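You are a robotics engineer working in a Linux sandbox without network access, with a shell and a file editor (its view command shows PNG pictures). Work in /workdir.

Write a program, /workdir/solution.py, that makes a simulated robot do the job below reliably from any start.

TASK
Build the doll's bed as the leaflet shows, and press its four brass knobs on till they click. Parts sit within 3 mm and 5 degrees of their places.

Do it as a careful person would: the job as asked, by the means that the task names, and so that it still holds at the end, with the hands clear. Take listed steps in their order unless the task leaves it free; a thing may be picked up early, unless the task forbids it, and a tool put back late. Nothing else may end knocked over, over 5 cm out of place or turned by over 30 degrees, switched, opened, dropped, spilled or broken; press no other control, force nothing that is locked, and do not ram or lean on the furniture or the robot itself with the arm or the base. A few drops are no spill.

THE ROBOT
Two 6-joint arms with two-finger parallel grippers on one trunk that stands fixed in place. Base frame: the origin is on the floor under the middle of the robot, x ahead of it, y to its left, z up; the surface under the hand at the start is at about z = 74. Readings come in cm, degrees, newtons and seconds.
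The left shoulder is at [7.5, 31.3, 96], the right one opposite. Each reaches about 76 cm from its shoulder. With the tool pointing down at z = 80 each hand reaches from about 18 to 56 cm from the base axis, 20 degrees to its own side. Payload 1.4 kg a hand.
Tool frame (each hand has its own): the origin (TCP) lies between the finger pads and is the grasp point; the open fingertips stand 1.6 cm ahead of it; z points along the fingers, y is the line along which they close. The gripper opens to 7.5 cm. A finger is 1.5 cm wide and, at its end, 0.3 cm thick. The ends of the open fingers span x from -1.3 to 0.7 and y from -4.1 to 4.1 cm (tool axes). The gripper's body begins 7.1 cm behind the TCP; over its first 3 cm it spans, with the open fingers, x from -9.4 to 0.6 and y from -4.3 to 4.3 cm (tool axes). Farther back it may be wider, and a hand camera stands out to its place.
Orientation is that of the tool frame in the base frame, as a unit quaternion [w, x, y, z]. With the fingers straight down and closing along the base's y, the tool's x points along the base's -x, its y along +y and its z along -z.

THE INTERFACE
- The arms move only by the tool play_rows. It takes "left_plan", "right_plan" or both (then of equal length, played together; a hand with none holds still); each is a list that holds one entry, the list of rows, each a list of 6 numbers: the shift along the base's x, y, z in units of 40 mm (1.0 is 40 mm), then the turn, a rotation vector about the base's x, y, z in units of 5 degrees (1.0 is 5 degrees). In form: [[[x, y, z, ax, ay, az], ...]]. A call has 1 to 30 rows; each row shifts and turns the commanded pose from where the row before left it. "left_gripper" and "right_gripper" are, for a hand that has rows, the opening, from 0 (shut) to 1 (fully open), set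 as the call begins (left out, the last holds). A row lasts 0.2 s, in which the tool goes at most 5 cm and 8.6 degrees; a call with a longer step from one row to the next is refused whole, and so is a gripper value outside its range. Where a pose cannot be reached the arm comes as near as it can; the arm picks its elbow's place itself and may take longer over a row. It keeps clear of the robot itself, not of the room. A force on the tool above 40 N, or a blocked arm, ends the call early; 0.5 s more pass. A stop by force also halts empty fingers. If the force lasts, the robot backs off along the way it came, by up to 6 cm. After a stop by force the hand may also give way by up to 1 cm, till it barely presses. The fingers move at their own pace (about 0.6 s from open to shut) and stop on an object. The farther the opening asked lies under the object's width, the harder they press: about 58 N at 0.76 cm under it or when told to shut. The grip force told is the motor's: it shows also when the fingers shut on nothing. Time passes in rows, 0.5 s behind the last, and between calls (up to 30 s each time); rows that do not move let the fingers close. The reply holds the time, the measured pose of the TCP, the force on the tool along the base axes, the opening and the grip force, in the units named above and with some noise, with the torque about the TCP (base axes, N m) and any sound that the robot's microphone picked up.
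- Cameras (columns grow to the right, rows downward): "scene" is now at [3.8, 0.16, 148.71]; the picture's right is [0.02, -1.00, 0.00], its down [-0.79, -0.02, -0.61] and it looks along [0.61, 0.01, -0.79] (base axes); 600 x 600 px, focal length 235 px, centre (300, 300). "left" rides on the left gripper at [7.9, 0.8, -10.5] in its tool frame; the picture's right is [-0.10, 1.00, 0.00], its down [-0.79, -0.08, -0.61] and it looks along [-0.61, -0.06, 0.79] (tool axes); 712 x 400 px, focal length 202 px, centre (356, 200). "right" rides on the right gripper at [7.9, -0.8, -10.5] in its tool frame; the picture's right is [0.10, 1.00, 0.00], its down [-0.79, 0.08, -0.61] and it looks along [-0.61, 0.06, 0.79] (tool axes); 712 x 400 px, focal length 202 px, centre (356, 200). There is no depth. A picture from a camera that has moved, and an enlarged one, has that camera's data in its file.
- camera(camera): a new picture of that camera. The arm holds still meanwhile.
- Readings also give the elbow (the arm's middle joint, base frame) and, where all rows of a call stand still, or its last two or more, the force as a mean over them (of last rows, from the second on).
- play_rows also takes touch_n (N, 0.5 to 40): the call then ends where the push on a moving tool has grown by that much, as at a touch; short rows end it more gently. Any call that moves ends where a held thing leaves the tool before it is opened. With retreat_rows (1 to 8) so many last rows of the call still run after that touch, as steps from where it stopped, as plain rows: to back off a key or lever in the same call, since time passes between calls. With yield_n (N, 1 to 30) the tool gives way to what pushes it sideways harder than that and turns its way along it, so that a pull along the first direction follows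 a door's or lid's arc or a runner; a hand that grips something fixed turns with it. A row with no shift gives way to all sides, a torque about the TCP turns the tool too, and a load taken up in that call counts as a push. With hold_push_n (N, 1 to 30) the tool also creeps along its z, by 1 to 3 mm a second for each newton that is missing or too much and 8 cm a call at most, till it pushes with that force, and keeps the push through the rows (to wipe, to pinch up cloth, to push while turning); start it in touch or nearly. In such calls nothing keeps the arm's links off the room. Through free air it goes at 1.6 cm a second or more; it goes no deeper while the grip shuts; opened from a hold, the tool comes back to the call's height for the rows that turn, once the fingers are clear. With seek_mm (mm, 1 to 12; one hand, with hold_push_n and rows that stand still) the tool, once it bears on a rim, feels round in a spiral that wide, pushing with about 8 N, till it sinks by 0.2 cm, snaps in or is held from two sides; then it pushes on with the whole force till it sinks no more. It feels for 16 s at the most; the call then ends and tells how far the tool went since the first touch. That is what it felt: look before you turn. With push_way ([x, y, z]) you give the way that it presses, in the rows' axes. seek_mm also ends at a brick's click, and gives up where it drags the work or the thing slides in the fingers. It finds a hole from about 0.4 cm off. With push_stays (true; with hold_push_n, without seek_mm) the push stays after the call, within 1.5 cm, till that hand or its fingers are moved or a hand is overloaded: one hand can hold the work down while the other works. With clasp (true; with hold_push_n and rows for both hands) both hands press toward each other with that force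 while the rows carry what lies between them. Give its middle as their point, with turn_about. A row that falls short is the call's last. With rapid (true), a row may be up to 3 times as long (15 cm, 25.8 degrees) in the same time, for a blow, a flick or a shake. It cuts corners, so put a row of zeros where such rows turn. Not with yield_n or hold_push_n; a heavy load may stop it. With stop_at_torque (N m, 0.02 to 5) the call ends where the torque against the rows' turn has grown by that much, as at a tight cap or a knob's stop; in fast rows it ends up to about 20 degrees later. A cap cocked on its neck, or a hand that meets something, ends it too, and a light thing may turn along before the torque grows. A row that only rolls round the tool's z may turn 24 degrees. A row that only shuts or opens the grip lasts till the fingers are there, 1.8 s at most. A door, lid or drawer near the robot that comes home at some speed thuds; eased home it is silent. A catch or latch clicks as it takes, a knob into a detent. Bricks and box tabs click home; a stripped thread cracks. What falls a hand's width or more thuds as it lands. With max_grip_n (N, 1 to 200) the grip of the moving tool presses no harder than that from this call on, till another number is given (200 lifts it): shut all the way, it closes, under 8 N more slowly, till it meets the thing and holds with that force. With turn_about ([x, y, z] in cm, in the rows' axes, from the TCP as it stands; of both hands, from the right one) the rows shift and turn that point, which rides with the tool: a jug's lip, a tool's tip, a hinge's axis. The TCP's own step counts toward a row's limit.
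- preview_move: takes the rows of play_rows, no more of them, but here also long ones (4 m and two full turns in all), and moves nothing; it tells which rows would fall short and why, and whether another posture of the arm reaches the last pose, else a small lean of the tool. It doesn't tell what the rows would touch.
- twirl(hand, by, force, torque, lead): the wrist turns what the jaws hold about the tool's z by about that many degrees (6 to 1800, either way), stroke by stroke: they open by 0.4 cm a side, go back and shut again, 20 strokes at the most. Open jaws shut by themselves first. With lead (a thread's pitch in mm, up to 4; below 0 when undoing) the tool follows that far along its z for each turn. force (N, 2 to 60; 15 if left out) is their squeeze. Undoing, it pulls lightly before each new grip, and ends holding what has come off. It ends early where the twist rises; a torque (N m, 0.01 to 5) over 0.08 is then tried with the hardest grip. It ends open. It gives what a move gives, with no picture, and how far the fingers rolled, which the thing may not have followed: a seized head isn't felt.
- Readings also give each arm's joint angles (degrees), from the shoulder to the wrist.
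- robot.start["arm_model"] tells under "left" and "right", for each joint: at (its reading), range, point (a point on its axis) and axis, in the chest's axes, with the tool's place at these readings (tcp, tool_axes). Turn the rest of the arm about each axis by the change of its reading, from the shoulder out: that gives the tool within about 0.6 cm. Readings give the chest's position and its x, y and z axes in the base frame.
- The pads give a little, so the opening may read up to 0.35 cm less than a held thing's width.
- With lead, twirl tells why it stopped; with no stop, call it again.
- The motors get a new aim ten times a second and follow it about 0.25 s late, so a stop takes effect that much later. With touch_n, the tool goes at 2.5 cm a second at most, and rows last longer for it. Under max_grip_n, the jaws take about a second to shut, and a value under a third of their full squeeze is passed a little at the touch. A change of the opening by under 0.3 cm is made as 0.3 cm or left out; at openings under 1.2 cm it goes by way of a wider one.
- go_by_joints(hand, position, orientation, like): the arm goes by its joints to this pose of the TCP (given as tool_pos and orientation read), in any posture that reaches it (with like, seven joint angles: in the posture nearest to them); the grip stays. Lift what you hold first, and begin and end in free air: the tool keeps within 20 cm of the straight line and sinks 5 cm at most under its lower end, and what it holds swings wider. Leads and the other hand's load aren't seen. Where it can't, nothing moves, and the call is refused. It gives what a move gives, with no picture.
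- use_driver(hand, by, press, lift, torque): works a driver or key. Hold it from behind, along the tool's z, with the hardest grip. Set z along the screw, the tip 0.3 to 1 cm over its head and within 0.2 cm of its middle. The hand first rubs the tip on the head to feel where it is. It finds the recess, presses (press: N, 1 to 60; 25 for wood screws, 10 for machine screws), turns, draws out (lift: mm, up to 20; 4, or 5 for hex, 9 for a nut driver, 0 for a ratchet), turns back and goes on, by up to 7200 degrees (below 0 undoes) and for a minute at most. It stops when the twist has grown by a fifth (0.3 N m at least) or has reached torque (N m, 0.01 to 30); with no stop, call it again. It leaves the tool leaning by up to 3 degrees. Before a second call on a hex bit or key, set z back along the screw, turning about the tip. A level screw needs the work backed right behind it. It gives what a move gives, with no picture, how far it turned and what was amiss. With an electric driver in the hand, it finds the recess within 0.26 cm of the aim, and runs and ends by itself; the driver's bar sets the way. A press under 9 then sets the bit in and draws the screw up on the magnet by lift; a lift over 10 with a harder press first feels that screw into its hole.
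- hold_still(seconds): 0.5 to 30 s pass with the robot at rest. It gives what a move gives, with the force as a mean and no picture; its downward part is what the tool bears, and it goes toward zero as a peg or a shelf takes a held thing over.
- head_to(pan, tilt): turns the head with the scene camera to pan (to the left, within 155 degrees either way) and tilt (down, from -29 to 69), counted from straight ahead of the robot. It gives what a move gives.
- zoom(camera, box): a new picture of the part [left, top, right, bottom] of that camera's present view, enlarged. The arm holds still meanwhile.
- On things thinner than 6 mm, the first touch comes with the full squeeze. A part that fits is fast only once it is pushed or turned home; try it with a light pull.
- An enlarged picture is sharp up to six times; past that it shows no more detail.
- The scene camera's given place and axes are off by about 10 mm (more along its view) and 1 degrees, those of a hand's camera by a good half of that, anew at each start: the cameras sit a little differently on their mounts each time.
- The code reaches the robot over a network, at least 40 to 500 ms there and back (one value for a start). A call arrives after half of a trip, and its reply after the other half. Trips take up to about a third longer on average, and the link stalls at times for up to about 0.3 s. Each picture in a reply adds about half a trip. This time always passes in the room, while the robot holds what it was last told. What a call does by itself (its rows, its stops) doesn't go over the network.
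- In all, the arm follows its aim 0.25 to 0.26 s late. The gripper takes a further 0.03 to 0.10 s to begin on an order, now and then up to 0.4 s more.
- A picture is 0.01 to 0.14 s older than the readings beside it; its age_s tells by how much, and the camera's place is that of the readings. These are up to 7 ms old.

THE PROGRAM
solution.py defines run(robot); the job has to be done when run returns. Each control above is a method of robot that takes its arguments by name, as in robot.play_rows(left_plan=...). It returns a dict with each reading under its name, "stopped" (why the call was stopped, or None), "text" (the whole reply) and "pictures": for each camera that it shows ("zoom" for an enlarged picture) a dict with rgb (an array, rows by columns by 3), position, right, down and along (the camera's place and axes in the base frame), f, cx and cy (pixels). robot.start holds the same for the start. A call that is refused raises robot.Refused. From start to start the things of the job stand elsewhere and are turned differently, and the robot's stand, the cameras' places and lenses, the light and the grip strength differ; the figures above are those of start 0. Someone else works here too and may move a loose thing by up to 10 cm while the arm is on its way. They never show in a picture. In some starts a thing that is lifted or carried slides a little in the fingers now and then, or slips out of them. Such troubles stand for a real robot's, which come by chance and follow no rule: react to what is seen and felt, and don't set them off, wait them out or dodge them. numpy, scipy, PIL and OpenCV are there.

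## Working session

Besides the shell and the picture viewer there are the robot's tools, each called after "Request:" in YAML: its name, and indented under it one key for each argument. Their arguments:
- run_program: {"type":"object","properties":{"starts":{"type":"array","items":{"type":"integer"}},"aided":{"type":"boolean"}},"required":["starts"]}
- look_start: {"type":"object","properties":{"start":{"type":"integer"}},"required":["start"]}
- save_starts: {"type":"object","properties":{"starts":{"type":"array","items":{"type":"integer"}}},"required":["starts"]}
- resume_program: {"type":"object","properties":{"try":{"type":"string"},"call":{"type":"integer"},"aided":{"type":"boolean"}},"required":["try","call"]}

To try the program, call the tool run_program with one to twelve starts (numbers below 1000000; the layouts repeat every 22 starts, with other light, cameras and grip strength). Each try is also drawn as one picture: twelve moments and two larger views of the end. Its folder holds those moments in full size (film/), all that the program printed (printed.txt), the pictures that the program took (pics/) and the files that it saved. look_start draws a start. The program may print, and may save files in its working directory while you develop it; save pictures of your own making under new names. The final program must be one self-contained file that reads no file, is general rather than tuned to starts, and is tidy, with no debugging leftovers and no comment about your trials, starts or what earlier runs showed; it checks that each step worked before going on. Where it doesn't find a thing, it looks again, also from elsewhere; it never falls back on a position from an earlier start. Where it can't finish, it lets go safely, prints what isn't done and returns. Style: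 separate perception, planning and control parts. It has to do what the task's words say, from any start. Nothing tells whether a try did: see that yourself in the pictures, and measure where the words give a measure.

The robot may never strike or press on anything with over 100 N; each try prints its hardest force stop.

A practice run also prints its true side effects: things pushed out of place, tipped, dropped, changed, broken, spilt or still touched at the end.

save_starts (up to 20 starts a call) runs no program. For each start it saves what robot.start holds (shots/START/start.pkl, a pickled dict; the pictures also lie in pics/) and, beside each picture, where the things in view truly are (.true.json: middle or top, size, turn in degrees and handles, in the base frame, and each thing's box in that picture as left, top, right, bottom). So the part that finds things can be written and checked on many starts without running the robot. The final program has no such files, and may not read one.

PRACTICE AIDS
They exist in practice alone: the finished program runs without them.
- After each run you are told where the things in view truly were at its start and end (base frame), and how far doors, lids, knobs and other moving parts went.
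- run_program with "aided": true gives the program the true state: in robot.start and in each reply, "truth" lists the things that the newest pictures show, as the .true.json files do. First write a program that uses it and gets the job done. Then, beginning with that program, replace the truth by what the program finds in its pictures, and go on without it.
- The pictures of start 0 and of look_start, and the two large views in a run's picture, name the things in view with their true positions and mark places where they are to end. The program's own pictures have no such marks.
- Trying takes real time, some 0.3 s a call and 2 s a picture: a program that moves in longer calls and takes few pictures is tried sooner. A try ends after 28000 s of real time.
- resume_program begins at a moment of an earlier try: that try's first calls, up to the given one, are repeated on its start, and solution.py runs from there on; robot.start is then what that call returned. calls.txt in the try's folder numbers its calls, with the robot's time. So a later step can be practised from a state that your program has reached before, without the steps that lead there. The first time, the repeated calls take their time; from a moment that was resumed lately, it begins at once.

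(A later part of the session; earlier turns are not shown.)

```bash
cd /workdir && cat src/i_hand.py src/j_job.py
```

```text
# ======================================================================================
# Control: what a hand does with a part
# ======================================================================================

JOINT_SETS = np.array(list(itertools.product((False, True), repeat=6))[1:])


def best_nudge(rows, miss):
    """The step of the fewest and steadiest joints that takes away a miss (in tolerances)."""
    def trial(used):
        own, step = rows[:, used], np.zeros(6)
        step[used] = np.linalg.solve(own.T @ own + 0.15 * np.eye(used.sum()), own.T @ miss)
        left = miss - rows @ step
        scatter = np.sum((own * Drive.SCATTER[used]) ** 2)
        return left @ left + scatter + 0.15 * step @ step + 100 * max(0, np.abs(left).max() - 0.7), step

    return min(map(trial, JOINT_SETS), key=first)[1]


class Hand:
    GATE, BITE, DROP = 0.4, 0.45, 0.17
    IN_GRIP = freedom((0.35, 0.06, 0.35), (0.8, 4, 0.8))
    BALL_IN_GRIP = freedom((0.25, 0.06, 0.25), 6)
    PRESS_STEPS = (12, 18, 24, 30, 35, 40, 46, 52)

    def __init__(self, world, planner, arm):
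        self.world, self.planner, self.arm, self.drive = world, planner, arm, arm.drive
        self.load, self.grasp = None, None

    # ---- moving -----------------------------------------------------------------------

    def _checked(self, stopped):
        """Takes in what a move did, and notices a lost part or a stop."""
        self.world.update()
        if self.load is not None and self.arm.opening < self.grasp.width - 0.45:
            part, self.load = self.load, None
            self.world.forget(part)
            raise Setback(f"the {part.kind} left the fingers")
        if stopped:
            raise Setback(f"the arm stopped: {stopped}")

    def _joints_for(self, pose):
        q = self.arm.calibration.solve(pose.p, pose.R)
        if self.arm.linkage.room(q) < 0.5:
            raise Setback("a pose is out of reach")
        return q

    def travel(self, goal, opening=None):
        """Goes round everything to these joint angles."""
        widest = max(opening or 0, self.arm.opening)
        route = self.arm.linkage.room(goal) > 0.5 and self.planner.route(self.arm, goal, widest, self.load)
        if not route:
            raise Setback("no way is clear")
        self._checked(self.drive.travel(route, opening))

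    def go_near(self, pose, opening=None):
        self.travel(self.planner.vantage(self.arm, pose, opening or self.arm.opening, self.load), opening)

    def glide(self, *poses, speed=1.1, opening=None):
        """Takes the tool along straight lines through these poses, by `speed` cm a row."""
        path = []
        for a, b in zip((self.arm.tool.pose, *poses), poses):
            shift, turn = a.gap_to(b)
            path += [self._joints_for(a.toward(b, share)) for share in eased(max(shift, turn / 4) / speed)]
        self._checked(self.drive.follow(path, opening))

    def rise(self, height):
        """Goes straight up, as far as the arm reaches."""
        tool = self.arm.tool.pose
        within = [pose for pose in (tool.shifted(EZ * height * share) for share in (1, 0.8, 0.6, 0.4))
                  if self.arm.linkage.room(self.arm.calibration.solve(pose.p, pose.R)) > 0.5]
        if within:
            self.glide(within[0])

    def rest(self):
        if np.abs(self.arm.q - rest_joints(self.arm)).max() > 5:
            self.travel(rest_joints(self.arm))

    def keep_watch(self, slot):
        """Turns the hand's camera on a joint that the other hand is about to fill."""
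        q = self.planner.lookout(self.arm, slot)
        route = q is not None and self.planner.route(self.arm, q, FULL_OPENING)
        if route:
            self._checked(self.drive.travel(route, FULL_OPENING))
            self.world.look(self.arm)

    def _motion(self, points):
        """How points that ride on the tool move for a degree of each joint."""
        J = self.arm.linkage.jacobian(self.arm.q + self.arm.calibration.error(self.arm.q))
        return J[:3].T + cross(J[3:].T[None], (points - self.arm.tool.pose.p)[:, None])

    def _miss(self, body, goal, keys, above=0.0):
        """How the joints move key points, and how far those are off, in tolerances.

        A body that is to wait `above` its goal has to be where the shoulder alone would take it there.
        """
        points = body.pose(keys[:, :3])
        motion, miss = self._motion(points), goal(keys[:, :3]) - points
        if above:
            slant = motion[:, 1] / motion[:, 1, 2:] - EZ
            miss = miss - slant * miss[:, 2:] + EZ * above
            motion = motion - slant[:, None] * motion[..., 2:]
        rows = np.swapaxes(motion @ goal.R / keys[:, None, 3:], 1, 2).reshape(-1, 6)
        return rows, (miss @ goal.R / keys[:, 3:]).ravel()

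    def error(self, body, goal, keys, above=0.0):
        return np.abs(self._miss(body, goal, keys, above)[1]).max()

    def steer(self, body, goal, keys, above=0.0, slack=1.0, tries=8):
        """Nudges the joints till a body is at its goal; returns how many nudges that took."""
        errors = []
        for count in range(tries):
            rows, miss = self._miss(body, goal, keys, above)
            errors.append(np.abs(miss).max() / slack)
            caught = count > 2 and min(errors[-3:]) > max(2.5, 0.8 * errors[-4])
            if caught or errors[-1] <= 1 + 0.04 * count:
                return count
            self._checked(self.drive.follow([self.arm.q + best_nudge(rows / slack, miss / slack)]))
        return tries

    def _dip(self, body, level):
        """Takes a body's origin to a level by the shoulder alone, the steadiest way up or down."""
        sign = np.sign(level - body.pose.p[2])
        for count in range(4):
            way = level - body.pose.p[2]
            if way * sign < 0.12:
                break
            step = (way + sign * 0.2 * count) / self._motion(body.pose.p[None])[0, 1, 2]
            path = [self.arm.q + (0, step * share, 0, 0, 0, 0) for share in (0.5, 1)]
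            self._checked(self.drive.follow(path, adapt=False))

    def _roomiest(self, poses, width, obstacles):
        """The opening that leaves the fingers most room about a part of this width, and that room."""
        q = np.array([self.arm.calibration.solve(pose.p, pose.R) for pose in poses])
        openings = width + np.array([0.9, 1.2, 1.6, 2.1, 2.8])
        gaps = [min(np.nan_to_num(self.planner.clearance(self.arm, q, opening, obstacles, floor=False)).min(),
                    (opening - width) / 2) for opening in openings]
        return openings[np.argmax(gaps)], max(gaps)

    # ---- taking -----------------------------------------------------------------------

    def _approach(self, part, pick, span, lift):
        """Comes down till the open fingers stand about a part; where room is short, by stages."""
        poses = [pick.shifted(EZ * lift * share) for share in (0, 0.3, 0.6)]
        board = [self.world.board] * bool(part.corners()[:, 2].min() < self.world.BOARD_LEVEL - 0.5)
        opening, room = self._roomiest(poses, span, self.planner.obstacles(part) + board)
        if room < 0.05:
            raise Setback(f"the fingers have no room about the {part.kind}")
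        stages = [min(lift, 3.2), 1.4] if room < 0.7 else []
        self.glide(pick.shifted(EZ * (lift - 0.6)), pick.shifted(EZ * (stages + [0])[0]), opening=opening)
        for height, below in zip(stages, stages[1:] + [0]):
            self.steer(self.arm.tool, pick.shifted(EZ * height), FINGER_KEYS, slack=1.2, tries=3)
            self.glide(pick.shifted(EZ * below), speed=0.6)
        self.steer(self.arm.tool, pick, FINGER_KEYS, tries=4)
        if self.error(self.arm.tool, pick, FINGER_KEYS) > 2.5:
            self.rise(lift)
            raise Setback(f"something keeps the fingers from the {part.kind}")

    def _close_on(self, part, grasp, pick):
        self._checked(self.drive.grip(0))
        if not -0.4 < self.arm.opening - grasp.width < 0.35 and not (grasp.rough and self.arm.opening > 1):
            self._checked(self.drive.grip(grasp.span + 1.2))
            self.rise(self.planner.LIFT)
            raise Setback(f"the fingers didn't get the {part.kind}")
        off = self.arm.tool.pose.twist_to(pick).reshape(2, 3) @ self.arm.tool.pose.R
        part.parent, part.local = self.arm.tool, Pose(off[0] * (1, 0, 1), rot_vec(off[1] * EY)) @ grasp.local.inv
        part.doubt = self.BALL_IN_GRIP if part.kind == "knob" else self.IN_GRIP
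        self.load, self.grasp = part, Grasp(grasp.local, min(grasp.width, self.arm.opening + 0.05), 0)

    def take(self, carry):
        part, grasp, lift = carry.part, carry.grasp, self.planner.LIFT
        expected = part.pose
        self.go_near(carry.pick.shifted(EZ * lift), grasp.span + 2)
        if not self.world.inspect(part, self.arm):
            raise Setback(f"the {part.kind} isn't where it was")
        found = nearest_twin(part.kind, part.pose, expected)
        shift, turn = expected.gap_to(found)
        if shift > 2 or turn > 15:
            raise Setback(f"the {part.kind} lies otherwise than thought")
        pick = found @ expected.inv @ carry.pick
        self._approach(part, pick, grasp.span, lift)
        self._close_on(part, grasp, pick)
        self.rise(lift)

    def _reach_for(self, carry):
        """Brings the open fingers about a part of the bed; returns the tool's pose for it."""
        part, expected, lift = carry.part, carry.part.pose, self.planner.LOW_LIFT
        self.go_near(carry.pick.shifted(EZ * lift), carry.grasp.width + 2.4)
        if self.world.study(self.arm, part.corners()).quality(part) < self.world.POOR:
            if part.kind == "knob":
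                self.world.forget(part)
            raise Setback(f"the {part.kind} isn't where it was put")
        pick = nearest_twin(part.kind, part.pose, expected) @ expected.inv @ carry.pick
        self._approach(part, pick, carry.grasp.width, lift)
        self.steer(self.arm.tool, pick, FINGER_KEYS, slack=0.6, tries=4)
        return pick

    # ---- putting ----------------------------------------------------------------------

    def _tool_for(self, pose, height=0.0):
        return nearest_twin(self.load.kind, pose, self.load.pose).shifted(EZ * height) @ self.load.local.inv

    def bring(self, carry, height):
        """Carries the held part to some height over where it is to be let go."""
        tool = carry.release.shifted(EZ * height) @ self.load.local.inv
        shift, turn = self.arm.tool.pose.gap_to(tool)
        if norm((tool.p - self.arm.tool.pose.p)[:2]) < 1.5 and turn < 10:
            self.glide(tool)
        else:
            self.go_near(tool)

    def let_go(self, settled, height):
        """Opens the fingers and draws them up; the part is expected to come to rest at a pose."""
        part, tool = self.load, self.arm.tool.pose
        poses = [tool.shifted(EZ * height * share) for share in (0, 0.3, 0.6)]
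        opening, _ = self._roomiest(poses, self.grasp.width, self.planner.obstacles(part))
        self.load = None
        part.place(settled)
        part.doubt = looseness(part.kind, settled, self.world.board) * 0.4
        self._checked(self.drive.grip(opening))
        self.rise(height)

    def set_down(self, carry):
        part, lift = self.load, self.planner.LIFT
        self.bring(carry, lift)
        self.world.look(self.arm, {part: part.doubt})
        goal = self._tool_for(carry.release, 0.2)
        self.glide(goal.shifted(EZ * (lift - 1)), goal)
        self.steer(self.arm.tool, goal, FINGER_KEYS * (1, 1, 1, 2, 3, 1), tries=3)
        self.let_go(carry.settled, lift)

    def _study(self, slot):
        """Looks closely at the held part and its joint."""
        part = self.load
        focus = np.vstack([joint_points(part.kind, pose) for pose in (slot.gates[0], part.pose)])
        for leeway in (1, 3):
            fit = self.world.study(self.arm, focus, {part: part.doubt * leeway})
            if min(fit.quality(body) for body in [part] + [s.part for s in slot.supports]) > self.world.POOR:
                return
        raise Setback(f"the {part.kind} or its joint isn't where it should show")

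    def _gate(self, slot, k):
        return nearest_twin(slot.kind, slot.gates[k], self.load.pose)

    def _line_up(self, slot, k):
        """Brings the held part to wait just over a gate; returns whether a look finds it about there."""
        part, keys, errors = self.load, slot.keys(k), [np.inf]
        lift, above = (EZ * self.DROP, 0) if part.family == "end" else (0, self.GATE)
        for _ in range(4):
            if self.steer(part, self._gate(slot, k).shifted(lift), keys, above):
                self._study(slot)
            errors.append(self.error(part, self._gate(slot, k).shifted(lift), keys, above))
            if errors[-1] < 1.4 or min(errors[-2:]) > 3.5:
                break
        return errors[-1] < 3.5

    def _enter(self, slot, k):
        """Lowers the held part a little way through a gate; returns whether it went in."""
        part = self.load
        self._dip(part, slot.gates[k].p[2] - self.BITE)
        self._study(slot)
        gate = self._gate(slot, k)
        off = (joint_points(part.kind, part.pose) - joint_points(part.kind, gate)) @ gate.R
        if off[:, 2].min() < -0.2 and off[:, 2].max() < -0.1 and np.abs(off[:, :2]).max() < 0.45:
            return True
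        self._dip(part, gate.p[2] + self.GATE)
        self._study(slot)
        return False

    def _insert(self, slot):
        """Takes the held part from over its slot through all its gates; returns whether it went."""
        part = self.load
        clear = max(slot.pose.p[2] + TOP[slot.kind] - slot.gates[0].p[2], 0) + 0.9
        self._study(slot)
        self.glide(self._tool_for(slot.gates[0], clear + 1.0), self._tool_for(slot.gates[0], clear + 0.1))
        self._study(slot)
        self.steer(part, self._gate(slot, 0), slot.keys(0), clear, slack=2.2, tries=4)
        for k in range(len(slot.gates)):
            for _ in range(4):
                if not self._line_up(slot, k):
                    return False
                if part.family == "end" or self._enter(slot, k):
                    break
            else:
                return False
        return True

    def _back_out(self, slot):
        """Lifts the held part clear of its joint; if the bed comes along, puts both back."""
        part, low = self.load, self.arm.tool.pose
        self.rise(max(slot.pose.p[2] + HOVER[part.kind] - part.pose.p[2], 0.5))
        fit = self.world.study(self.arm, joint_points(part.kind, slot.gates[0]), {part: part.doubt * 2})
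        if any(fit.quality(support.part) < self.world.POOR for support in slot.supports):
            self.glide(low)
            self.let_go(part.pose, self.planner.LIFT)
            raise Setback(f"the {part.kind} stuck in its joint")

    def seat(self, slot):
        """Puts the held part in its slot and lets go, or else lifts it clear; returns which."""
        part, inside = self.load, False
        try:
            inside = self._insert(slot)
        finally:
            if self.load is not None and not inside:
                self._back_out(slot)
        if inside:
            height = part.pose.p[2] - slot.pose.p[2]
            if height > 1:
                for level in np.linspace(height, 0.6, int(height / 3) + 2)[1:]:
                    self.glide(self._tool_for(slot.pose, level), speed=0.6)
            self.let_go(nearest_twin(part.kind, slot.pose, part.pose), self.planner.LIFT - 1.5 * (part.kind == "knob"))
        return inside

    # ---- working on the bed -----------------------------------------------------------

    def square(self, carry, slot):
        """Shifts the end in a slot sideways into line, by itself or by its panel."""
        part, end, before = carry.part, slot.part, carry.part.pose
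        self._close_on(part, carry.grasp, self._reach_for(carry))
        part.place(nearest_twin(part.kind, part.pose, before), self.arm.tool)
        keys, height = JOINT_KEYS[end.kind], part.slot.pose.p[2] - slot.pose.p[2]
        try:
            for _ in range(5):
                self._study(part.slot)
                if abs(skew(slot)) < 0.07:
                    break
                play = end.pose.inv(part.pose.p)[0]
                self.steer(part, slot.pose @ Pose((play, 0, height + self.DROP)), keys, tries=4)
                end.local = end.local @ Pose(EX * (end.pose.inv(part.pose.p)[0] - play))
        finally:
            if self.load is not None:
                self.let_go(flat_pose(*part.pose.p[:2], part.slot.pose.p[2], part.pose.yaw), self.planner.LIFT)

    def press(self, carry):
        """Takes a knob that stands on its peg from above and bears down on it till it clicks."""
        self._reach_for(carry)
        self._checked(self.drive.grip(0))
        if abs(self.arm.opening - carry.grasp.width) < 0.4:
            q, clicks = self.arm.q, self.world.link.clicks
            for newtons in self.PRESS_STEPS:
                stopped = self.drive.play([self.drive.idle(q) + self.drive.bearing_down(q, newtons)] * 2)
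                if stopped or self.world.link.clicks > clicks:
                    break
            self.drive.play(np.linspace(self.drive.aim, self.drive.idle(q), 4)[1:])
        self._checked(self.drive.grip(carry.grasp.width + 2))
        self.rise(self.planner.LOW_LIFT + 1)


# ======================================================================================
# The job
# ======================================================================================

class Job:
    SETBACKS, TRIES, PRESSES = 7, 24, 3
    SKEW, LAST_SKEW = 0.22, 0.14

    def __init__(self, robot):
        link = Link(robot)
        self.world = World(link, [Drive(link, side) for side in ("left", "right")])
        self.planner = Planner(self.world)
        self.hands = {arm: Hand(self.world, self.planner, arm) for arm in self.world.arms}
        self.cleared, self.presses, self.clicked = collections.Counter(), collections.Counter(), set()

    def rest(self, but=None):
        for arm, hand in self.hands.items():
            if arm is not but:
                hand.rest()

    def hand(self, arm):
        """One arm's hand, with the other arm out of its way."""
        self.rest(but=arm)
        return self.hands[arm]

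    def prepare(self):
        """Finds the board and the parts, and how the arms and their cameras truly stand."""
        world = self.world
        for arm in world.arms:
            arm.drive.anchor(arm.q - (0, 8, 0, 0, 0, 0))
            arm.drive.travel([rest_joints(arm)], FULL_OPENING)
        if not world.first_survey():
            raise Setback("the board isn't in sight")
        for arm in world.arms:
            side = np.sign(arm.linkage.base[1])
            for k, (x, y, z, yaw) in enumerate(((40, side * 10, 102, -side * 30),
                                                (42, np.clip(world.board.pose.p[1], -8, 8) + side * 28, 97, 0))):
                self.hand(arm).travel(arm.calibration.solve(np.array([x, y, z]), leaning(10, yaw)))
                picture = world.link.picture(arm.side)
                if k == 0:
                    arm.fit_camera([world.start_pictures[arm.side], picture])
                view = View(picture, arm.camera)
                world.fit([view])
                world.find_missing(view)
        self.planner.choose_site()
        world.bed.local = self.planner.slots[0].pose.toward(self.planner.slots[1].pose, 0.5)

    def search(self, kind):
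        """Looks for a missing part with each hand from above."""
        world = self.world
        for arm, y, x in itertools.product(world.arms, (30, 8, 52), (40, 28)):
            q = arm.calibration.solve(np.array([x, y * np.sign(arm.linkage.base[1]), 103]), leaning(5))
            if world.missing(kind) and arm.linkage.room(q) > 3 and self.planner.route(arm, q, arm.opening):
                self.hand(arm).travel(q)
                world.find_missing(world.look(arm), every_way=True)

    def take_stock(self):
        """After a setback: empties the hands, draws them back and checks where everything is."""
        for arm, hand in self.hands.items():
            if hand.load is not None:
                hand.set_down(self.planner.put_aside(hand.load, arm))
        self.rest()
        self.world.survey()

    def move(self, carry, slot):
        """Takes a part to a free place, or to its slot while the other hand's camera watches."""
        hand = self.hand(carry.arm)
        hand.take(carry)
        if carry.settled is not None:
            hand.set_down(carry)
            return
        for attempt in range(4 if carry.part.family == "panel" else 3):
            hand.bring(carry, HOVER[slot.kind])
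            for other in self.hands.values():
                if other is not hand and attempt == 0 and slot.kind != "tall end":
                    other.keep_watch(slot)
            if hand.seat(slot):
                break
        else:
            raise Setback(f"the {slot.name} doesn't go in")
        if not self.world.confirm(carry.part, slot, carry.arm):
            raise Setback(f"the {slot.name} isn't in its place")

    def make_room(self, parts):
        """Moves one of these parts out of the bed's way; returns whether it did."""
        for part in parts:
            slot = [slot for slot in self.planner.slots if slot.kind == part.kind][-1]
            carry = self.cleared[part] < 2 and self.planner.next_carry([part], slot, for_long=True)
            if carry:
                self.cleared[part] += 1
                self.move(carry, slot)
                return True
        return False

    def fill(self, slot):
        """Makes one move toward filling a slot; until the frame stands, parts in its way go first."""
        planner, loose = self.planner, self.world.loose
        blocking = list(filter(planner.in_the_way, loose())) if slot in planner.slots[:4] else []
        urgent = [part for part in blocking if part.kind == slot.kind]
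        carry = planner.next_carry(urgent, slot) or planner.next_carry(loose(slot.kind), slot)
        if self.make_room([part for part in blocking if not (carry and part is carry.part)]):
            return
        if carry is None:
            self.search(slot.kind)
            raise Setback(f"no {slot.kind} was within reach")
        self.move(carry, slot)

    def square(self, slot):
        """Brings the short end back in line with the tall one."""
        panel = [other for other in self.planner.slots if other.kind == "short panel" and other.part]
        held = (panel + [slot])[0]
        carry = self.planner.handle(held.part)
        if carry is None:
            raise Setback(f"the {held.name} can't be reached")
        try:
            self.hand(carry.arm).square(carry, slot)
        finally:
            if held.part is not None and held.part.parent is None:
                self.world.confirm(carry.part, held, carry.arm)

    def press(self, slot):
        carry, clicks = self.planner.handle(slot.part), self.world.link.clicks
        self.presses[slot] += 1
        if carry is None:
            raise Setback(f"the {slot.name} can't be reached from above")
        try:
            self.hand(carry.arm).press(carry)
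        finally:
            if self.world.link.clicks > clicks:
                self.clicked.add(slot)
        self.world.study(carry.arm, slot.part.corners())

    def next_step(self):
        """The first thing that the bed still needs, as a method and a slot; or None."""
        slots = self.planner.slots
        empty = [slot for slot in slots if slot.part is None]
        for slot in slots:
            if slot.kind == "knob" and slot.part and slot not in self.clicked and self.presses[slot] < self.PRESSES:
                return self.press, slot
        if slots[0].part and slots[1].part and abs(skew(slots[1])) > (self.SKEW if empty else self.LAST_SKEW):
            return self.square, slots[1]
        return (self.fill, empty[0]) if empty else None

    def build(self):
        """Builds the bed in the leaflet's order, till it is done or a step has failed too often."""
        self.prepare()
        setbacks, tries, unsure = collections.Counter(), collections.Counter(), False
        while unsure or self.next_step():
            stage = sum(slot.part is not None for slot in self.planner.slots)
            tries[stage] += 1
            if setbacks[stage] > self.SETBACKS or tries[stage] > self.TRIES:
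                return
            try:
                if unsure:
                    self.take_stock()
                else:
                    step, slot = self.next_step()
                    step(slot)
                unsure = False
            except Setback as setback:
                print(f"Setback: {setback}.")
                setbacks[stage] += 1
                unsure = True

    def undone(self):
        """What the bed still lacks, in words."""
        slots = self.planner.slots
        if not slots:
            return ["nothing is built"]
        lacks = [f"the {slot.name} isn't in" for slot in slots if slot.part is None]
        lacks += [f"the {slot.name} hasn't clicked" for slot in slots
                  if slot.kind == "knob" and slot.part and slot not in self.clicked]
        askew = slots[0].part and slots[1].part and abs(skew(slots[1])) > 0.3
        return lacks + ["the bed is askew"] * bool(askew)

    def withdraw(self):
        """Leaves the hands empty and clear of the bed, as far as that can be done."""
        for hand in self.hands.values():
            try:
                if hand.load is not None:
                    hand.set_down(self.planner.put_aside(hand.load, hand.arm))
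                hand.rest()
            except Setback as setback:
                print(f"Setback: {setback}.")


def run(robot):
    job = Job(robot)
    try:
        job.build()
    except Setback as setback:
        print(f"Setback: {setback}.")
    job.withdraw()
    lacks = job.undone()
    print("Not done: " + "; ".join(lacks) + "." if lacks else "The bed is built and all four knobs have clicked.")
```

```bash
cd /workdir && cat src/f_grasps.py src/h_drive.py; cat dev/dry.py dev/dryall.sh
```

```text
# ======================================================================================
# Planning: grasps, and the places of the parts in the bed
# ======================================================================================

class Grasp:
    """The tool's pose in a part's frame, and the part's width between the fingers.

    In a rough grasp the tool comes to another pose, `approach`, and the part turns as it is gripped.
    """

    def __init__(self, local, width, cost, approach=None, span=None):
        self.local, self.width, self.cost, self.rough = local, width, cost, approach is not None
        self.approach, self.span = approach or local, span or width


def leaning(lean, yaw=0):
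    """Tool axes that point down; a lean above zero lowers the camera's side."""
    return rot(EZ, yaw) @ rot(EY, 180 - lean)


def pinch(point, R, pad=(-0.3, 0, 0.5)):
    """The tool pose that brings a spot between the pads to a point."""
    return Pose(point - R @ pad, R)


def bar_grasps(section, alongs, leans, foot, reach, yaws=(0,)):
    """Grasps from above on a bar along x; the fingers end `foot` over its underside."""
    y0, y1, z0 = section
    for along, lean, yaw in itertools.product(alongs, leans, yaws):
        tool = pinch(np.array([along, (y0 + y1) / 2, 0]), leaning(lean, yaw), (-0.2, 0, 0.9))
        z, front, back = FINGER_CUTS[:3, :3].T
        lowest = tool(np.c_[np.r_[front, back], np.zeros(6), np.r_[z, z]])[:, 2].min()
        yield Grasp(tool.shifted(EZ * (z0 + foot - lowest)), y1 - y0, (lean / 45) ** 2 + (along / reach) ** 2)


def nearest_roll(kind, pose):
    return max(ROLLS[family(kind)], key=lambda roll: pose.R[2] @ rot(EX, roll)[2])


def grasps_of(kind, roll=0):
    """The grasps on a part; for slats and rails, those from the side that lies on top."""
    solid, leans = SOLIDS[kind], (-30, -15, 0, 15, 30, 42)
    if kind in ("slat", "rail"):
        lying = Pose(R=rot(EX, roll))
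        corners = lying(solid.corners)
        section = corners[:, 1].min(), corners[:, 1].max(), corners[:, 2].min()
        alongs = (0, -2, 2, -3.6, 3.6) if kind == "slat" else (0, -2.4, 2.4, -5, 5, -7.2, 7.2)
        foot = 0.8 if np.ptp(corners[:, 2]) > 2.5 else 0.35
        upright = bar_grasps(section, alongs, leans, foot, solid.high[0] / 2, (0, 180) if roll % 180 else (0,))
        return [Grasp(lying.inv @ grasp.local, grasp.width, grasp.cost) for grasp in upright]
    if kind == "knob":
        return [Grasp(pinch(np.zeros(3), leaning(lean), (-0.1, 0, 1.0)), 2.2, 0.3 * (lean / 90) ** 2)
                for lean in range(-180, 180, 15)]
    if family(kind) == "panel":
        shoulder, top, _ = PANELS[kind]
        return [Grasp(pinch(np.array([x, 0, shoulder + (top - shoulder) * np.sqrt(1 - (x / ARCH_HALF) ** 2) - 1.0]),
                            leaning(lean)), 0.6, (lean / 60) ** 2 + (x / 6) ** 2)
                for x in (0, -2, 2, -4, 4) for lean in (-45, -30, -15, 0, 15, 30, 42, 52, 62, 72, 82)]
    post = np.array([-8.5, 0, POST_TOP[kind.split()[0]] - 1.4])
    return [*bar_grasps((-0.6, 0.6, BAR_BOTTOM), (0, 2.5), leans, 1.4, 6),
            *(Grasp(pinch(post, leaning(lean, yaw)), 2.2, 1 + (lean / 45) ** 2)
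              for yaw in (0, 90, 180, 270) for lean in (-60, -45, -30, -15, 0, 15, 30, 45, 60))]


def rough_grasps(kind, roll):
    """Grasps askew, for parts that lie too far off or too close to something for a square one."""
    grasps = []
    if kind == "knob":
        for twist, lean in itertools.product((30, 60, 90, 120, 150, 210, 240, 270, 300, 330), (-15, 0, 15, 30)):
            tool = pinch(KNOB_BULK / 2, leaning(90) @ rot(EZ, twist) @ rot(EY, -lean), (-0.1, 0, 1.05))
            grasps.append(Grasp(tool, 2.8, 3 + (lean / 45) ** 2, tool, 3.2))
    elif kind in ("slat", "rail"):
        up = rot(EX, roll)[2]
        for grasp, (twist, slant) in itertools.product(grasps_of(kind, roll), (
                (0, 10), (0, -10), (0, 20), (0, -20), (20, 0), (-20, 0), (35, 0), (-35, 0), (35, 10), (-35, 10),
                (35, -10), (-35, -10))):
            tool = grasp.local.turned(rot(up, twist) @ rot(EX, slant), grasp.local((-0.2, 0, 0.9)))
            span = grasp.width + abs(twist) / 14
            grasps.append(Grasp(grasp.local, grasp.width, grasp.cost + 1 + abs(twist) / 12 + abs(slant) / 6,
                                tool.shifted(up * abs(slant) * span * 0.006), span))
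    return grasps


def pressing_grasps():
    """Deep grasps on an upright knob; at a slight lean the push goes through the wrist."""
    return [Grasp(pinch(np.zeros(3), leaning(lean), (-0.3, 0, 0.5)), 2.2, ((lean - 10) / 12) ** 2)
            for lean in (0, 5, 10, 15, 20, 27, 35)]


def symmetries(kind):
    """Turns under which a part looks the same, each with a cost; the tall end best keeps its facing."""
    return [(Pose(R=rot(EZ, yaw)), 4.0 * (kind == "tall end" and yaw > 0))
            for yaw in range(0, 360, 15 if kind == "knob" else 180)]


def nearest_twin(kind, pose, to):
    """The pose among a part's symmetric ones that is turned least from another."""
    if kind == "knob":
        return Pose(pose.p, swing(to.R[:, 2], pose.R[:, 2]) @ to.R)
    return min((pose @ turn for turn, _ in symmetries(kind)), key=lambda twin: twin.gap_to(to)[1])


def spanning(a, b):
    """The level pose midway between two points, with x from the first to the second."""
    return flat_pose(*(a + b) / 2, np.degrees(np.arctan2(b[1] - a[1], b[0] - a[0])))


# Heights over its seat at which a part could first touch the bed, and at which it enters its joint.
TOP = {"tall end": 0.0, "short end": 0.0, "rail": 3.0, "slat": 1.2, "knob": PEG_HEIGHT,
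       "tall panel": POST_TOP["tall"] - PANEL_Z, "short panel": POST_TOP["short"] - PANEL_Z}
ENTRY = {**TOP, "rail": 1.5, "slat": 0.6}
HOVER = {kind: height + 2.2 for kind, height in TOP.items()}

# How far the corners of a part that counts as seated may be off, along its axes.
SEATED = {"tall end": (1.0, 1.0, 0.3), "short end": (0.8, 0.3, 0.3), "rail": (0.3, 0.35, 0.35),
          "slat": (0.3, 0.3, 0.35), "knob": (0.4, 0.4, 0.55), **dict.fromkeys(PANELS, (0.4, 0.45, 0.4))}


def key_points(*rows):
    """Rows of a point and its tolerances along the same axes; a point off the middle has a twin."""
    rows = np.array([(*point, *tolerance) for point, tolerance in rows], float)
    return np.vstack([rows, (rows * (-1, -1, 1, 1, 1, 1))[rows[:, :2].any(1)]])


# What counts in lining up: the points that meet the joint, and one above them for the tilt.
FINGER_KEYS = key_points(((0, 1.5, 0.8), (0.2, 0.16, 0.18)), ((0, 0, -8), (0.6, 0.4, 9)))
JOINT_KEYS = {"tall end": key_points(((RAIL_X, 0, 0), (0.3, 0.08, 0.12)), ((0, 0, 7), (9, 0.2, 9))),
              "short end": key_points(((RAIL_X, 0, 0), (0.07, 0.06, 0.12)), ((0, 0, 7), (9, 0.15, 9))),
              "rail": key_points(((END_SPACING / 2, 0, 0), (0.04, 0.11, 0.17)), ((0, 0, 3), (9, 0.15, 9))),
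              "slat": key_points(((5.1, 0, 0), (0.11, 0.1, 0.2)), ((0, 0, 3), (9, 0.17, 9))),
              "knob": key_points(((0, 0, -KNOB_MIDDLE), (0.05, 0.05, 0.17)), ((0, 0, 3), (0.25, 0.25, 9))),
              **{kind: key_points(((7.8, 0, 0), (0.1, 0.04, 0.18)), ((0, 0, 10), (9, 0.3, 9))) for kind in PANELS}}


def joint_points(kind, pose):
    """The points at which a part at this pose meets its joint."""
    keys = JOINT_KEYS[kind]
    return pose(keys[keys[:, 5] < 1, :3])


class Slot:
    """One place in the bed: a point of the part that carries it, or the span between those of two."""

    STAGGER = 0.9

    def __init__(self, name, kind, supports, offset):
        self.name, self.kind, self.supports, self.offset = name, kind, supports, offset
        self.part = None

    @property
    def actual(self):
        return self.pose if self.part is None else self.part.pose

    @property
    def bearings(self):
        return [support.actual @ self.offset for support in self.supports] or [self.offset]

    @property
    def pose(self):
        bearings = self.bearings
        return bearings[0] if len(bearings) == 1 else spanning(*(bearing.p for bearing in bearings))

    @property
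    def gates(self):
        """The poses on its way down at which the part enters a joint.

        A rail slopes, so that it meets one thing at a time: the notch of the short end and of the
        tall one, and then the bar of each. The short end follows it to the right spacing.
        """
        pose, entry = self.pose, ENTRY[self.kind]
        if self.kind != "rail":
            return [pose.shifted(EZ * entry)]
        spare, half = (Pose.gap_to(*self.bearings)[0] - END_SPACING) / 2, self.STAGGER / 2
        slope = rot(EY, -np.degrees(self.STAGGER / END_SPACING))
        return [pose @ Pose((along, 0, height), slope) for along, height in (
            (-spare, TOP["rail"] + half), (-spare, TOP["rail"] - half), (-spare, entry + half), (spare, entry - half))]

    def keys(self, gate):
        """What counts in lining up for a gate; a notch leaves a rail free along its length."""
        return JOINT_KEYS[self.kind] * (1, 1, 1, 4 if self.kind == "rail" and gate < 2 else 1, 1, 1)

    def holds(self, pose):
        """Whether a part at this pose sits in the slot."""
        seat, corners = nearest_twin(self.kind, self.pose, pose), SOLIDS[self.kind].box()
        return bool(np.all(np.abs((pose(corners) - seat(corners)) @ seat.R) < SEATED[self.kind]))


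def skew(slot):
    """How far the part in a slot stands to one side of it."""
    return slot.pose.inv(slot.part.pose.p)[0]


def bed_slots(site):
    """The slots in the leaflet's order, for a bed about a site whose y points to the tall end."""
    tall = Slot("tall end", "tall end", [], site @ Pose(EY * END_SPACING / 2))
    short = Slot("short end", "short end", [tall], Pose(-EY * END_SPACING))
    ends = {"tall": tall, "short": short}
    rails = [Slot(f"{side} rail", "rail", [short, tall], Pose((x, 0, RAIL_Z)))
             for side, x in (("far", RAIL_X), ("near", -RAIL_X))]
    slats = [Slot(f"slat {k + 3}", "slat", rails[::-1], Pose((k * SLAT_PITCH, 0, SLAT_Z - RAIL_Z)))
             for k in (2, -2, 1, -1, 0)]
    panels = [Slot(f"{name} panel", f"{name} panel", [end], Pose(EZ * PANEL_Z)) for name, end in ends.items()]
    knobs = [Slot(f"{side} knob of the {name} end", "knob", [end], Pose((x, 0, POST_TOP[name] + KNOB_MIDDLE)))
             for side, x in (("far", PEG_X), ("near", -PEG_X)) for name, end in ends.items()]
    return [tall, short] + rails + slats + panels + knobs


# ======================================================================================
# Control: driving the soft joints
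# ======================================================================================

class Setback(Exception):
    """A step didn't work; the job goes on from what it then finds."""


class Link:
    """The connection to the robot; keeps the newest readings and counts the clicks heard."""

    def __init__(self, robot):
        self.robot, self.readings, self.clicks = robot, dict(robot.start), 0

    def call(self, name, **arguments):
        try:
            reply = getattr(self.robot, name)(**arguments)
        except self.robot.Refused as refusal:
            raise Setback(f"{name} was refused: {refusal}") from refusal
        self.readings = {**self.readings, **reply}
        self.clicks += any(line.startswith("heard") and ("snap" in line or "click" in line)
                           for line in reply["text"].splitlines())
        return reply

    def picture(self, camera, box=None):
        if box is None:
            return self.call("camera", camera=camera)["pictures"][camera]
        return self.call("zoom", camera=camera, box=[int(v) for v in box])["pictures"]["zoom"]


def eased(rows):
    """Shares of a way, one for each row, that begin and end slowly."""
    return (1 - np.cos(np.linspace(0, np.pi, max(1, int(np.ceil(rows))) + 1)[1:])) / 2


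class Drive:
    """Moves one arm along joint paths.

    A joint moves only when its aim leads it by more than its friction, so the aim runs ahead by
    that much and is put back on the joint at the end, which keeps it from creeping on. Friction
    grows with the load and is uneven, so the leads are corrected by what each move falls short:
    a little for good, and more for as long as the joint stays near that angle.
    """

    FRICTION = np.array([0.6, 0.58, 0.7, 1.6, 1.26, 0.98])
    FRICTION_BY_LOAD = np.array([0, 0.96, 0.45, 0, 0, 0])
    DROOP = np.array([0, -0.35, -0.25, -0.1, 0, 0])
    SCATTER = np.array([0.1, 0.16, 0.36, 0.24, 0.13, 0.11])
    STIFFNESS = np.array([80, 80, 80, 10, 10, 10])  # N m per radian
    ROW_SHIFT, ROW_TURN = 4.6, 8.0

    def __init__(self, link, side):
        self.link, self.side = link, side
        self.linkage = Linkage(link.readings["arm_model"][side], link.readings["chest position"])
        self.aim, self.adrift = self.q, True
        self.lasting, self.passing, self.learnt_at = np.zeros((2, 6)), np.zeros((2, 6)), self.q

    def reading(self, name):
        return self.link.readings[f"{self.side}_{name}"]

    def _kept(self, q):
        return np.exp(-np.abs(q - self.learnt_at) / 1.5)

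    def leads(self, q):
        """By how much the aims have to lead at these angles: forward, and backward."""
        friction = self.FRICTION + self.FRICTION_BY_LOAD * np.abs(np.r_[0, self.linkage.levers(q), 0])
        return self.DROOP + [friction, -friction] + self.lasting + self._kept(q) * self.passing

    def idle(self, q):
        """The aims that leave the joints at rest at these angles."""
        return q + self.DROOP + self.lasting.mean(0)

    @property
    def q(self):
        """Joint angles, sharpened by the finer reading of the tool's pose."""
        q = self.linkage.from_reading(self.reading("joint angles"))
        w, x, y, z = self.reading("orientation")
        read = Pose(self.reading("tool_pos"), Rotation.from_quat([x, y, z, w]).as_matrix())
        noise = np.r_[np.full(3, 0.012), np.full(3, 0.0009), np.full(6, 0.04)]
        rows = np.vstack([self.linkage.jacobian(q), np.eye(6)]) / noise[:, None]
        miss = np.r_[self.linkage.pose(q).twist_to(read), np.zeros(6)] / noise
        return q + np.linalg.lstsq(rows, miss, rcond=None)[0]

    def anchor(self, q):
        """Sets the aim outright, in free air."""
        pose = self.linkage.pose(q)
        x, y, z, w = Rotation.from_matrix(pose.R).as_quat().tolist()
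        self.link.call("go_by_joints", hand=self.side, position=pose.p.tolist(), orientation=[w, x, y, z])
        self.aim, self.adrift = np.array(q, float), False

    def _rows_needed(self, a, b):
        shift, turn = self.linkage.pose(a).gap_to(self.linkage.pose(b))
        return max(shift / self.ROW_SHIFT, turn / self.ROW_TURN, np.abs(b - a).max() / 12)

    def play(self, aims, opening=None):
        """Plays joint aims as rows; returns why the arm stopped short, or None."""
        chain, options = [self.aim], {}
        for aim in np.clip(aims, self.linkage.low + 0.3, self.linkage.high - 0.3):
            count = max(1, int(np.ceil(self._rows_needed(chain[-1], aim))))
            chain.extend(np.linspace(chain[-1], aim, count + 1)[1:])
        poses = [self.linkage.pose(aim) for aim in chain]
        twists = np.array([a.twist_to(b) for a, b in zip(poses, poses[1:])])
        rows = np.c_[twists[:, :3] / 4, np.degrees(twists[:, 3:]) / 5]
        if opening is not None:
            options[f"{self.side}_gripper"] = float(np.clip(opening / FULL_OPENING, 0, 1))
        for begin in range(0, len(rows), 30):
            part = rows[begin:begin + 30]
            reply = self.link.call("play_rows", **{f"{self.side}_plan": [part.tolist()]}, **options)
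            self.aim = chain[begin + len(part)]
            if reply["stopped"] or "out of reach" in reply["text"]:
                self.aim, self.adrift = self.q, True
                return reply["stopped"] or "a pose was out of reach"
        return None

    def grip(self, opening):
        return self.play([self.aim], opening)

    def follow(self, path, opening=None, adapt=True):
        """Goes through joint angles, one set for each row."""
        start = turning = self.q
        aims, ways = [], np.zeros(6)
        for q in path:
            moving = np.abs(q - turning) > 0.03
            ways, turning = np.where(moving, np.sign(q - turning), ways), np.where(moving, q, turning)
            aims.append(np.select([ways > 0, ways < 0], list(q + self.leads(q)), self.idle(q)))
        stopped = self.play(aims + aims[-1:] + [self.idle(path[-1])], opening)
        if adapt and not stopped:
            self._adapt(ways, path[-1], np.abs(self.q - start) < 0.08)
        return stopped

    def _adapt(self, ways, goal, stuck):
        short, used = np.clip(goal - self.q, -0.6, 0.6), np.array([ways > 0, ways < 0])
        gain = np.where(stuck, 0.95 * used, 0.6 * used + 0.2 * used[::-1])
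        self.passing = np.clip(self._kept(goal) * self.passing + gain * short, -0.9, 0.9)
        self.lasting = np.clip(self.lasting + 0.06 * used * ~stuck * short, -0.5, 0.5)
        self.learnt_at = goal

    def travel(self, waypoints, opening=None):
        """Goes straight, by the joints, from waypoint to waypoint."""
        if self.adrift:
            self.anchor(self.q - (0, 3, 0, 0, 0, 0))
        legs = zip([self.q] + waypoints, waypoints)
        path = [a + share * (b - a) for a, b in legs for share in eased(self._rows_needed(a, b) / 0.62)]
        return self.follow(path, opening)

    def bearing_down(self, q, newtons):
        """How far the aims have to lead for the tool to push straight down with a force."""
        torque = np.degrees(self.linkage.jacobian(q)[2]) / 100 * -newtons
        return np.degrees(torque / self.STIFFNESS)
import sys; sys.path.insert(0,'/workdir/dev')
from svy import *
class FD:
    def __init__(s,side,st): s.side=side; s.linkage=Linkage(st['arm_model'][side],st['chest position']); s.q=np.array([5*np.sign(s.linkage.base[1]),-35,85,75,0,0.])
    def reading(s,n): return 7.5
class FL:
    def __init__(s,st): s.readings=dict(st)
def true_world(s):
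    st=pickle.load(open(f'/workdir/shots/{s}/start.pkl','rb')); W=World(FL(st),[FD(h,st) for h in('left','right')])
    T=truth_list(s,survey(s)) if s in SURV else truth_all(s); rng=np.random.default_rng(s)
    for t in T:
        k=KIND.get(t['name']); c=t['centre']
        if k is None: continue
        if k=='board': W.board.local=flat_pose(c[0],c[1],74.9,0); continue
        yaw=t['yaw']+(0 if k in('rail','slat') else 90)
        if k=='knob': R=rot(EZ,t['yaw'])@rot(EX,162 if t['tilt']>120 else 90)
        else: R=rot(EZ,yaw)@rot(EX,90 if t['tilt']>60 else 0)
        p=Part(k,resting(k,R,c[0],c[1],t['foot_top_z'][0] if k!='knob' else c[2]-(1.1 if t['tilt']<120 else 1.4)))
        if k=='tall end': p.local=flat_pose(*p.pose.p,0)
        if k=='holder': W.holder=p
        else: W.parts.append(p)
    return W
def do(P,c,log,tag,slot=None):
    W=P.world; a=c.arm
    for o in W.arms:
        if o is not a: o.drive.q=rest_joints(o)
    W.update()
    q=a.calibration.solve(c.pick.p+EZ*P.LIFT,c.pick.R); r1=P.route(a,P.vantage(a,c.pick.shifted(EZ*P.LIFT),c.grasp.span+2),c.grasp.span+2); a.drive.q=q; W.update()
    c.part.place(Pose(c.part.pose.p+EZ*P.LIFT,c.part.pose.R)); c.part.parent=a.tool; c.part.local=c.grasp.local.inv
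    t=c.release@c.grasp.local; q=a.calibration.solve(t.p+EZ*(HOVER[c.part.kind] if c.settled is None else P.LIFT),t.R); r2=P.route(a,P.vantage(a,a.calibration.pose(q),c.grasp.width,c.part),c.grasp.width,c.part); a.drive.q=a.calibration.solve(t.p+EZ*P.LIFT,t.R); W.update()
    lo=''
    if slot is not None and c.settled is None and slot.kind!='tall end':
        qa=a.drive.q; a.drive.q=q; W.update(); o=[x for x in W.arms if x is not a][0]; ql=P.lookout(o,slot); lo='!L' if ql is None else '' if P.route(o,ql,7.5) else '!LR'; a.drive.q=qa; W.update()
    c.part.place(c.settled or c.release)
    ln=np.degrees(np.arccos(-t.R[2,2])); lp=np.degrees(np.arccos(-c.pick.R[2,2]))
    log.append(f"{tag}{a.side[0].upper()}{c.cost:.0f}"+'~'*c.grasp.rough+(f'<{lp:.0f}/{ln:.0f}>' if VERB else '')+('' if r1 else '!R1')+('' if r2 else '!R2')+lo)
def desc(L): return str([(p.middle[:2].round().astype(int).tolist(),round(p.pose.yaw),round(p.pose.tilt)) for p in L])
def dry(s):
    W=true_world(s); P=Planner(W); t0=time.time(); P.choose_site(); log=[f'{s} n{len(W.parts)} y{P.slots[0].pose.p[1]-13.5:.0f} {time.time()-t0:.0f}s']; n=[0]
    J=Job.__new__(Job); J.world,J.planner,J.cleared=W,P,collections.Counter(); J.search=lambda k:None
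    def move(c,sl):
        do(P,c,log,c.part.family[0] if c.settled is None else '_' if sl is cur else 'c'+c.part.family[0],sl); n[0]+=1
        if c.settled is None:
            c.part.local=sl.pose; c.part.slot=sl; sl.part=c.part
            if sl.kind=='knob': pr=P.handle(c.part); log[-1]+=f'/{pr.cost:.0f}' if pr else 'NOPRESS'
            if sl in P.slots[3:4]+P.slots[8:9]+P.slots[10:11]+P.slots[14:]: h=P.handle(P.slots[10].part or P.slots[1].part); log[-1]+='' if h else '[NOSQ]'
    J.move=move
    for cur in P.slots:
        for k in range(12):
            if cur.part or not W.loose(cur.kind): break
            try: J.fill(cur)
            except Setback: log.append('FAIL '+cur.name+desc(W.loose(cur.kind))); break
        else: log.append('LOOP '+cur.name)
    print(' '.join(log),f'= {n[0]} {time.time()-t0:.0f}s'); return W,P
VERB=0
if __name__=='__main__':
    for s in ([int(a) for a in sys.argv[1:]] or range(20)): dry(s)
cd /workdir; (python dev/dry.py 0 1 2 3 4 5 6 7 8 9 > /tmp/o1 2>&1 &  python dev/dry.py 10 11 12 13 14 15 16 17 18 19 > /tmp/o2 2>&1; wait); cat /tmp/o1 /tmp/o2
```

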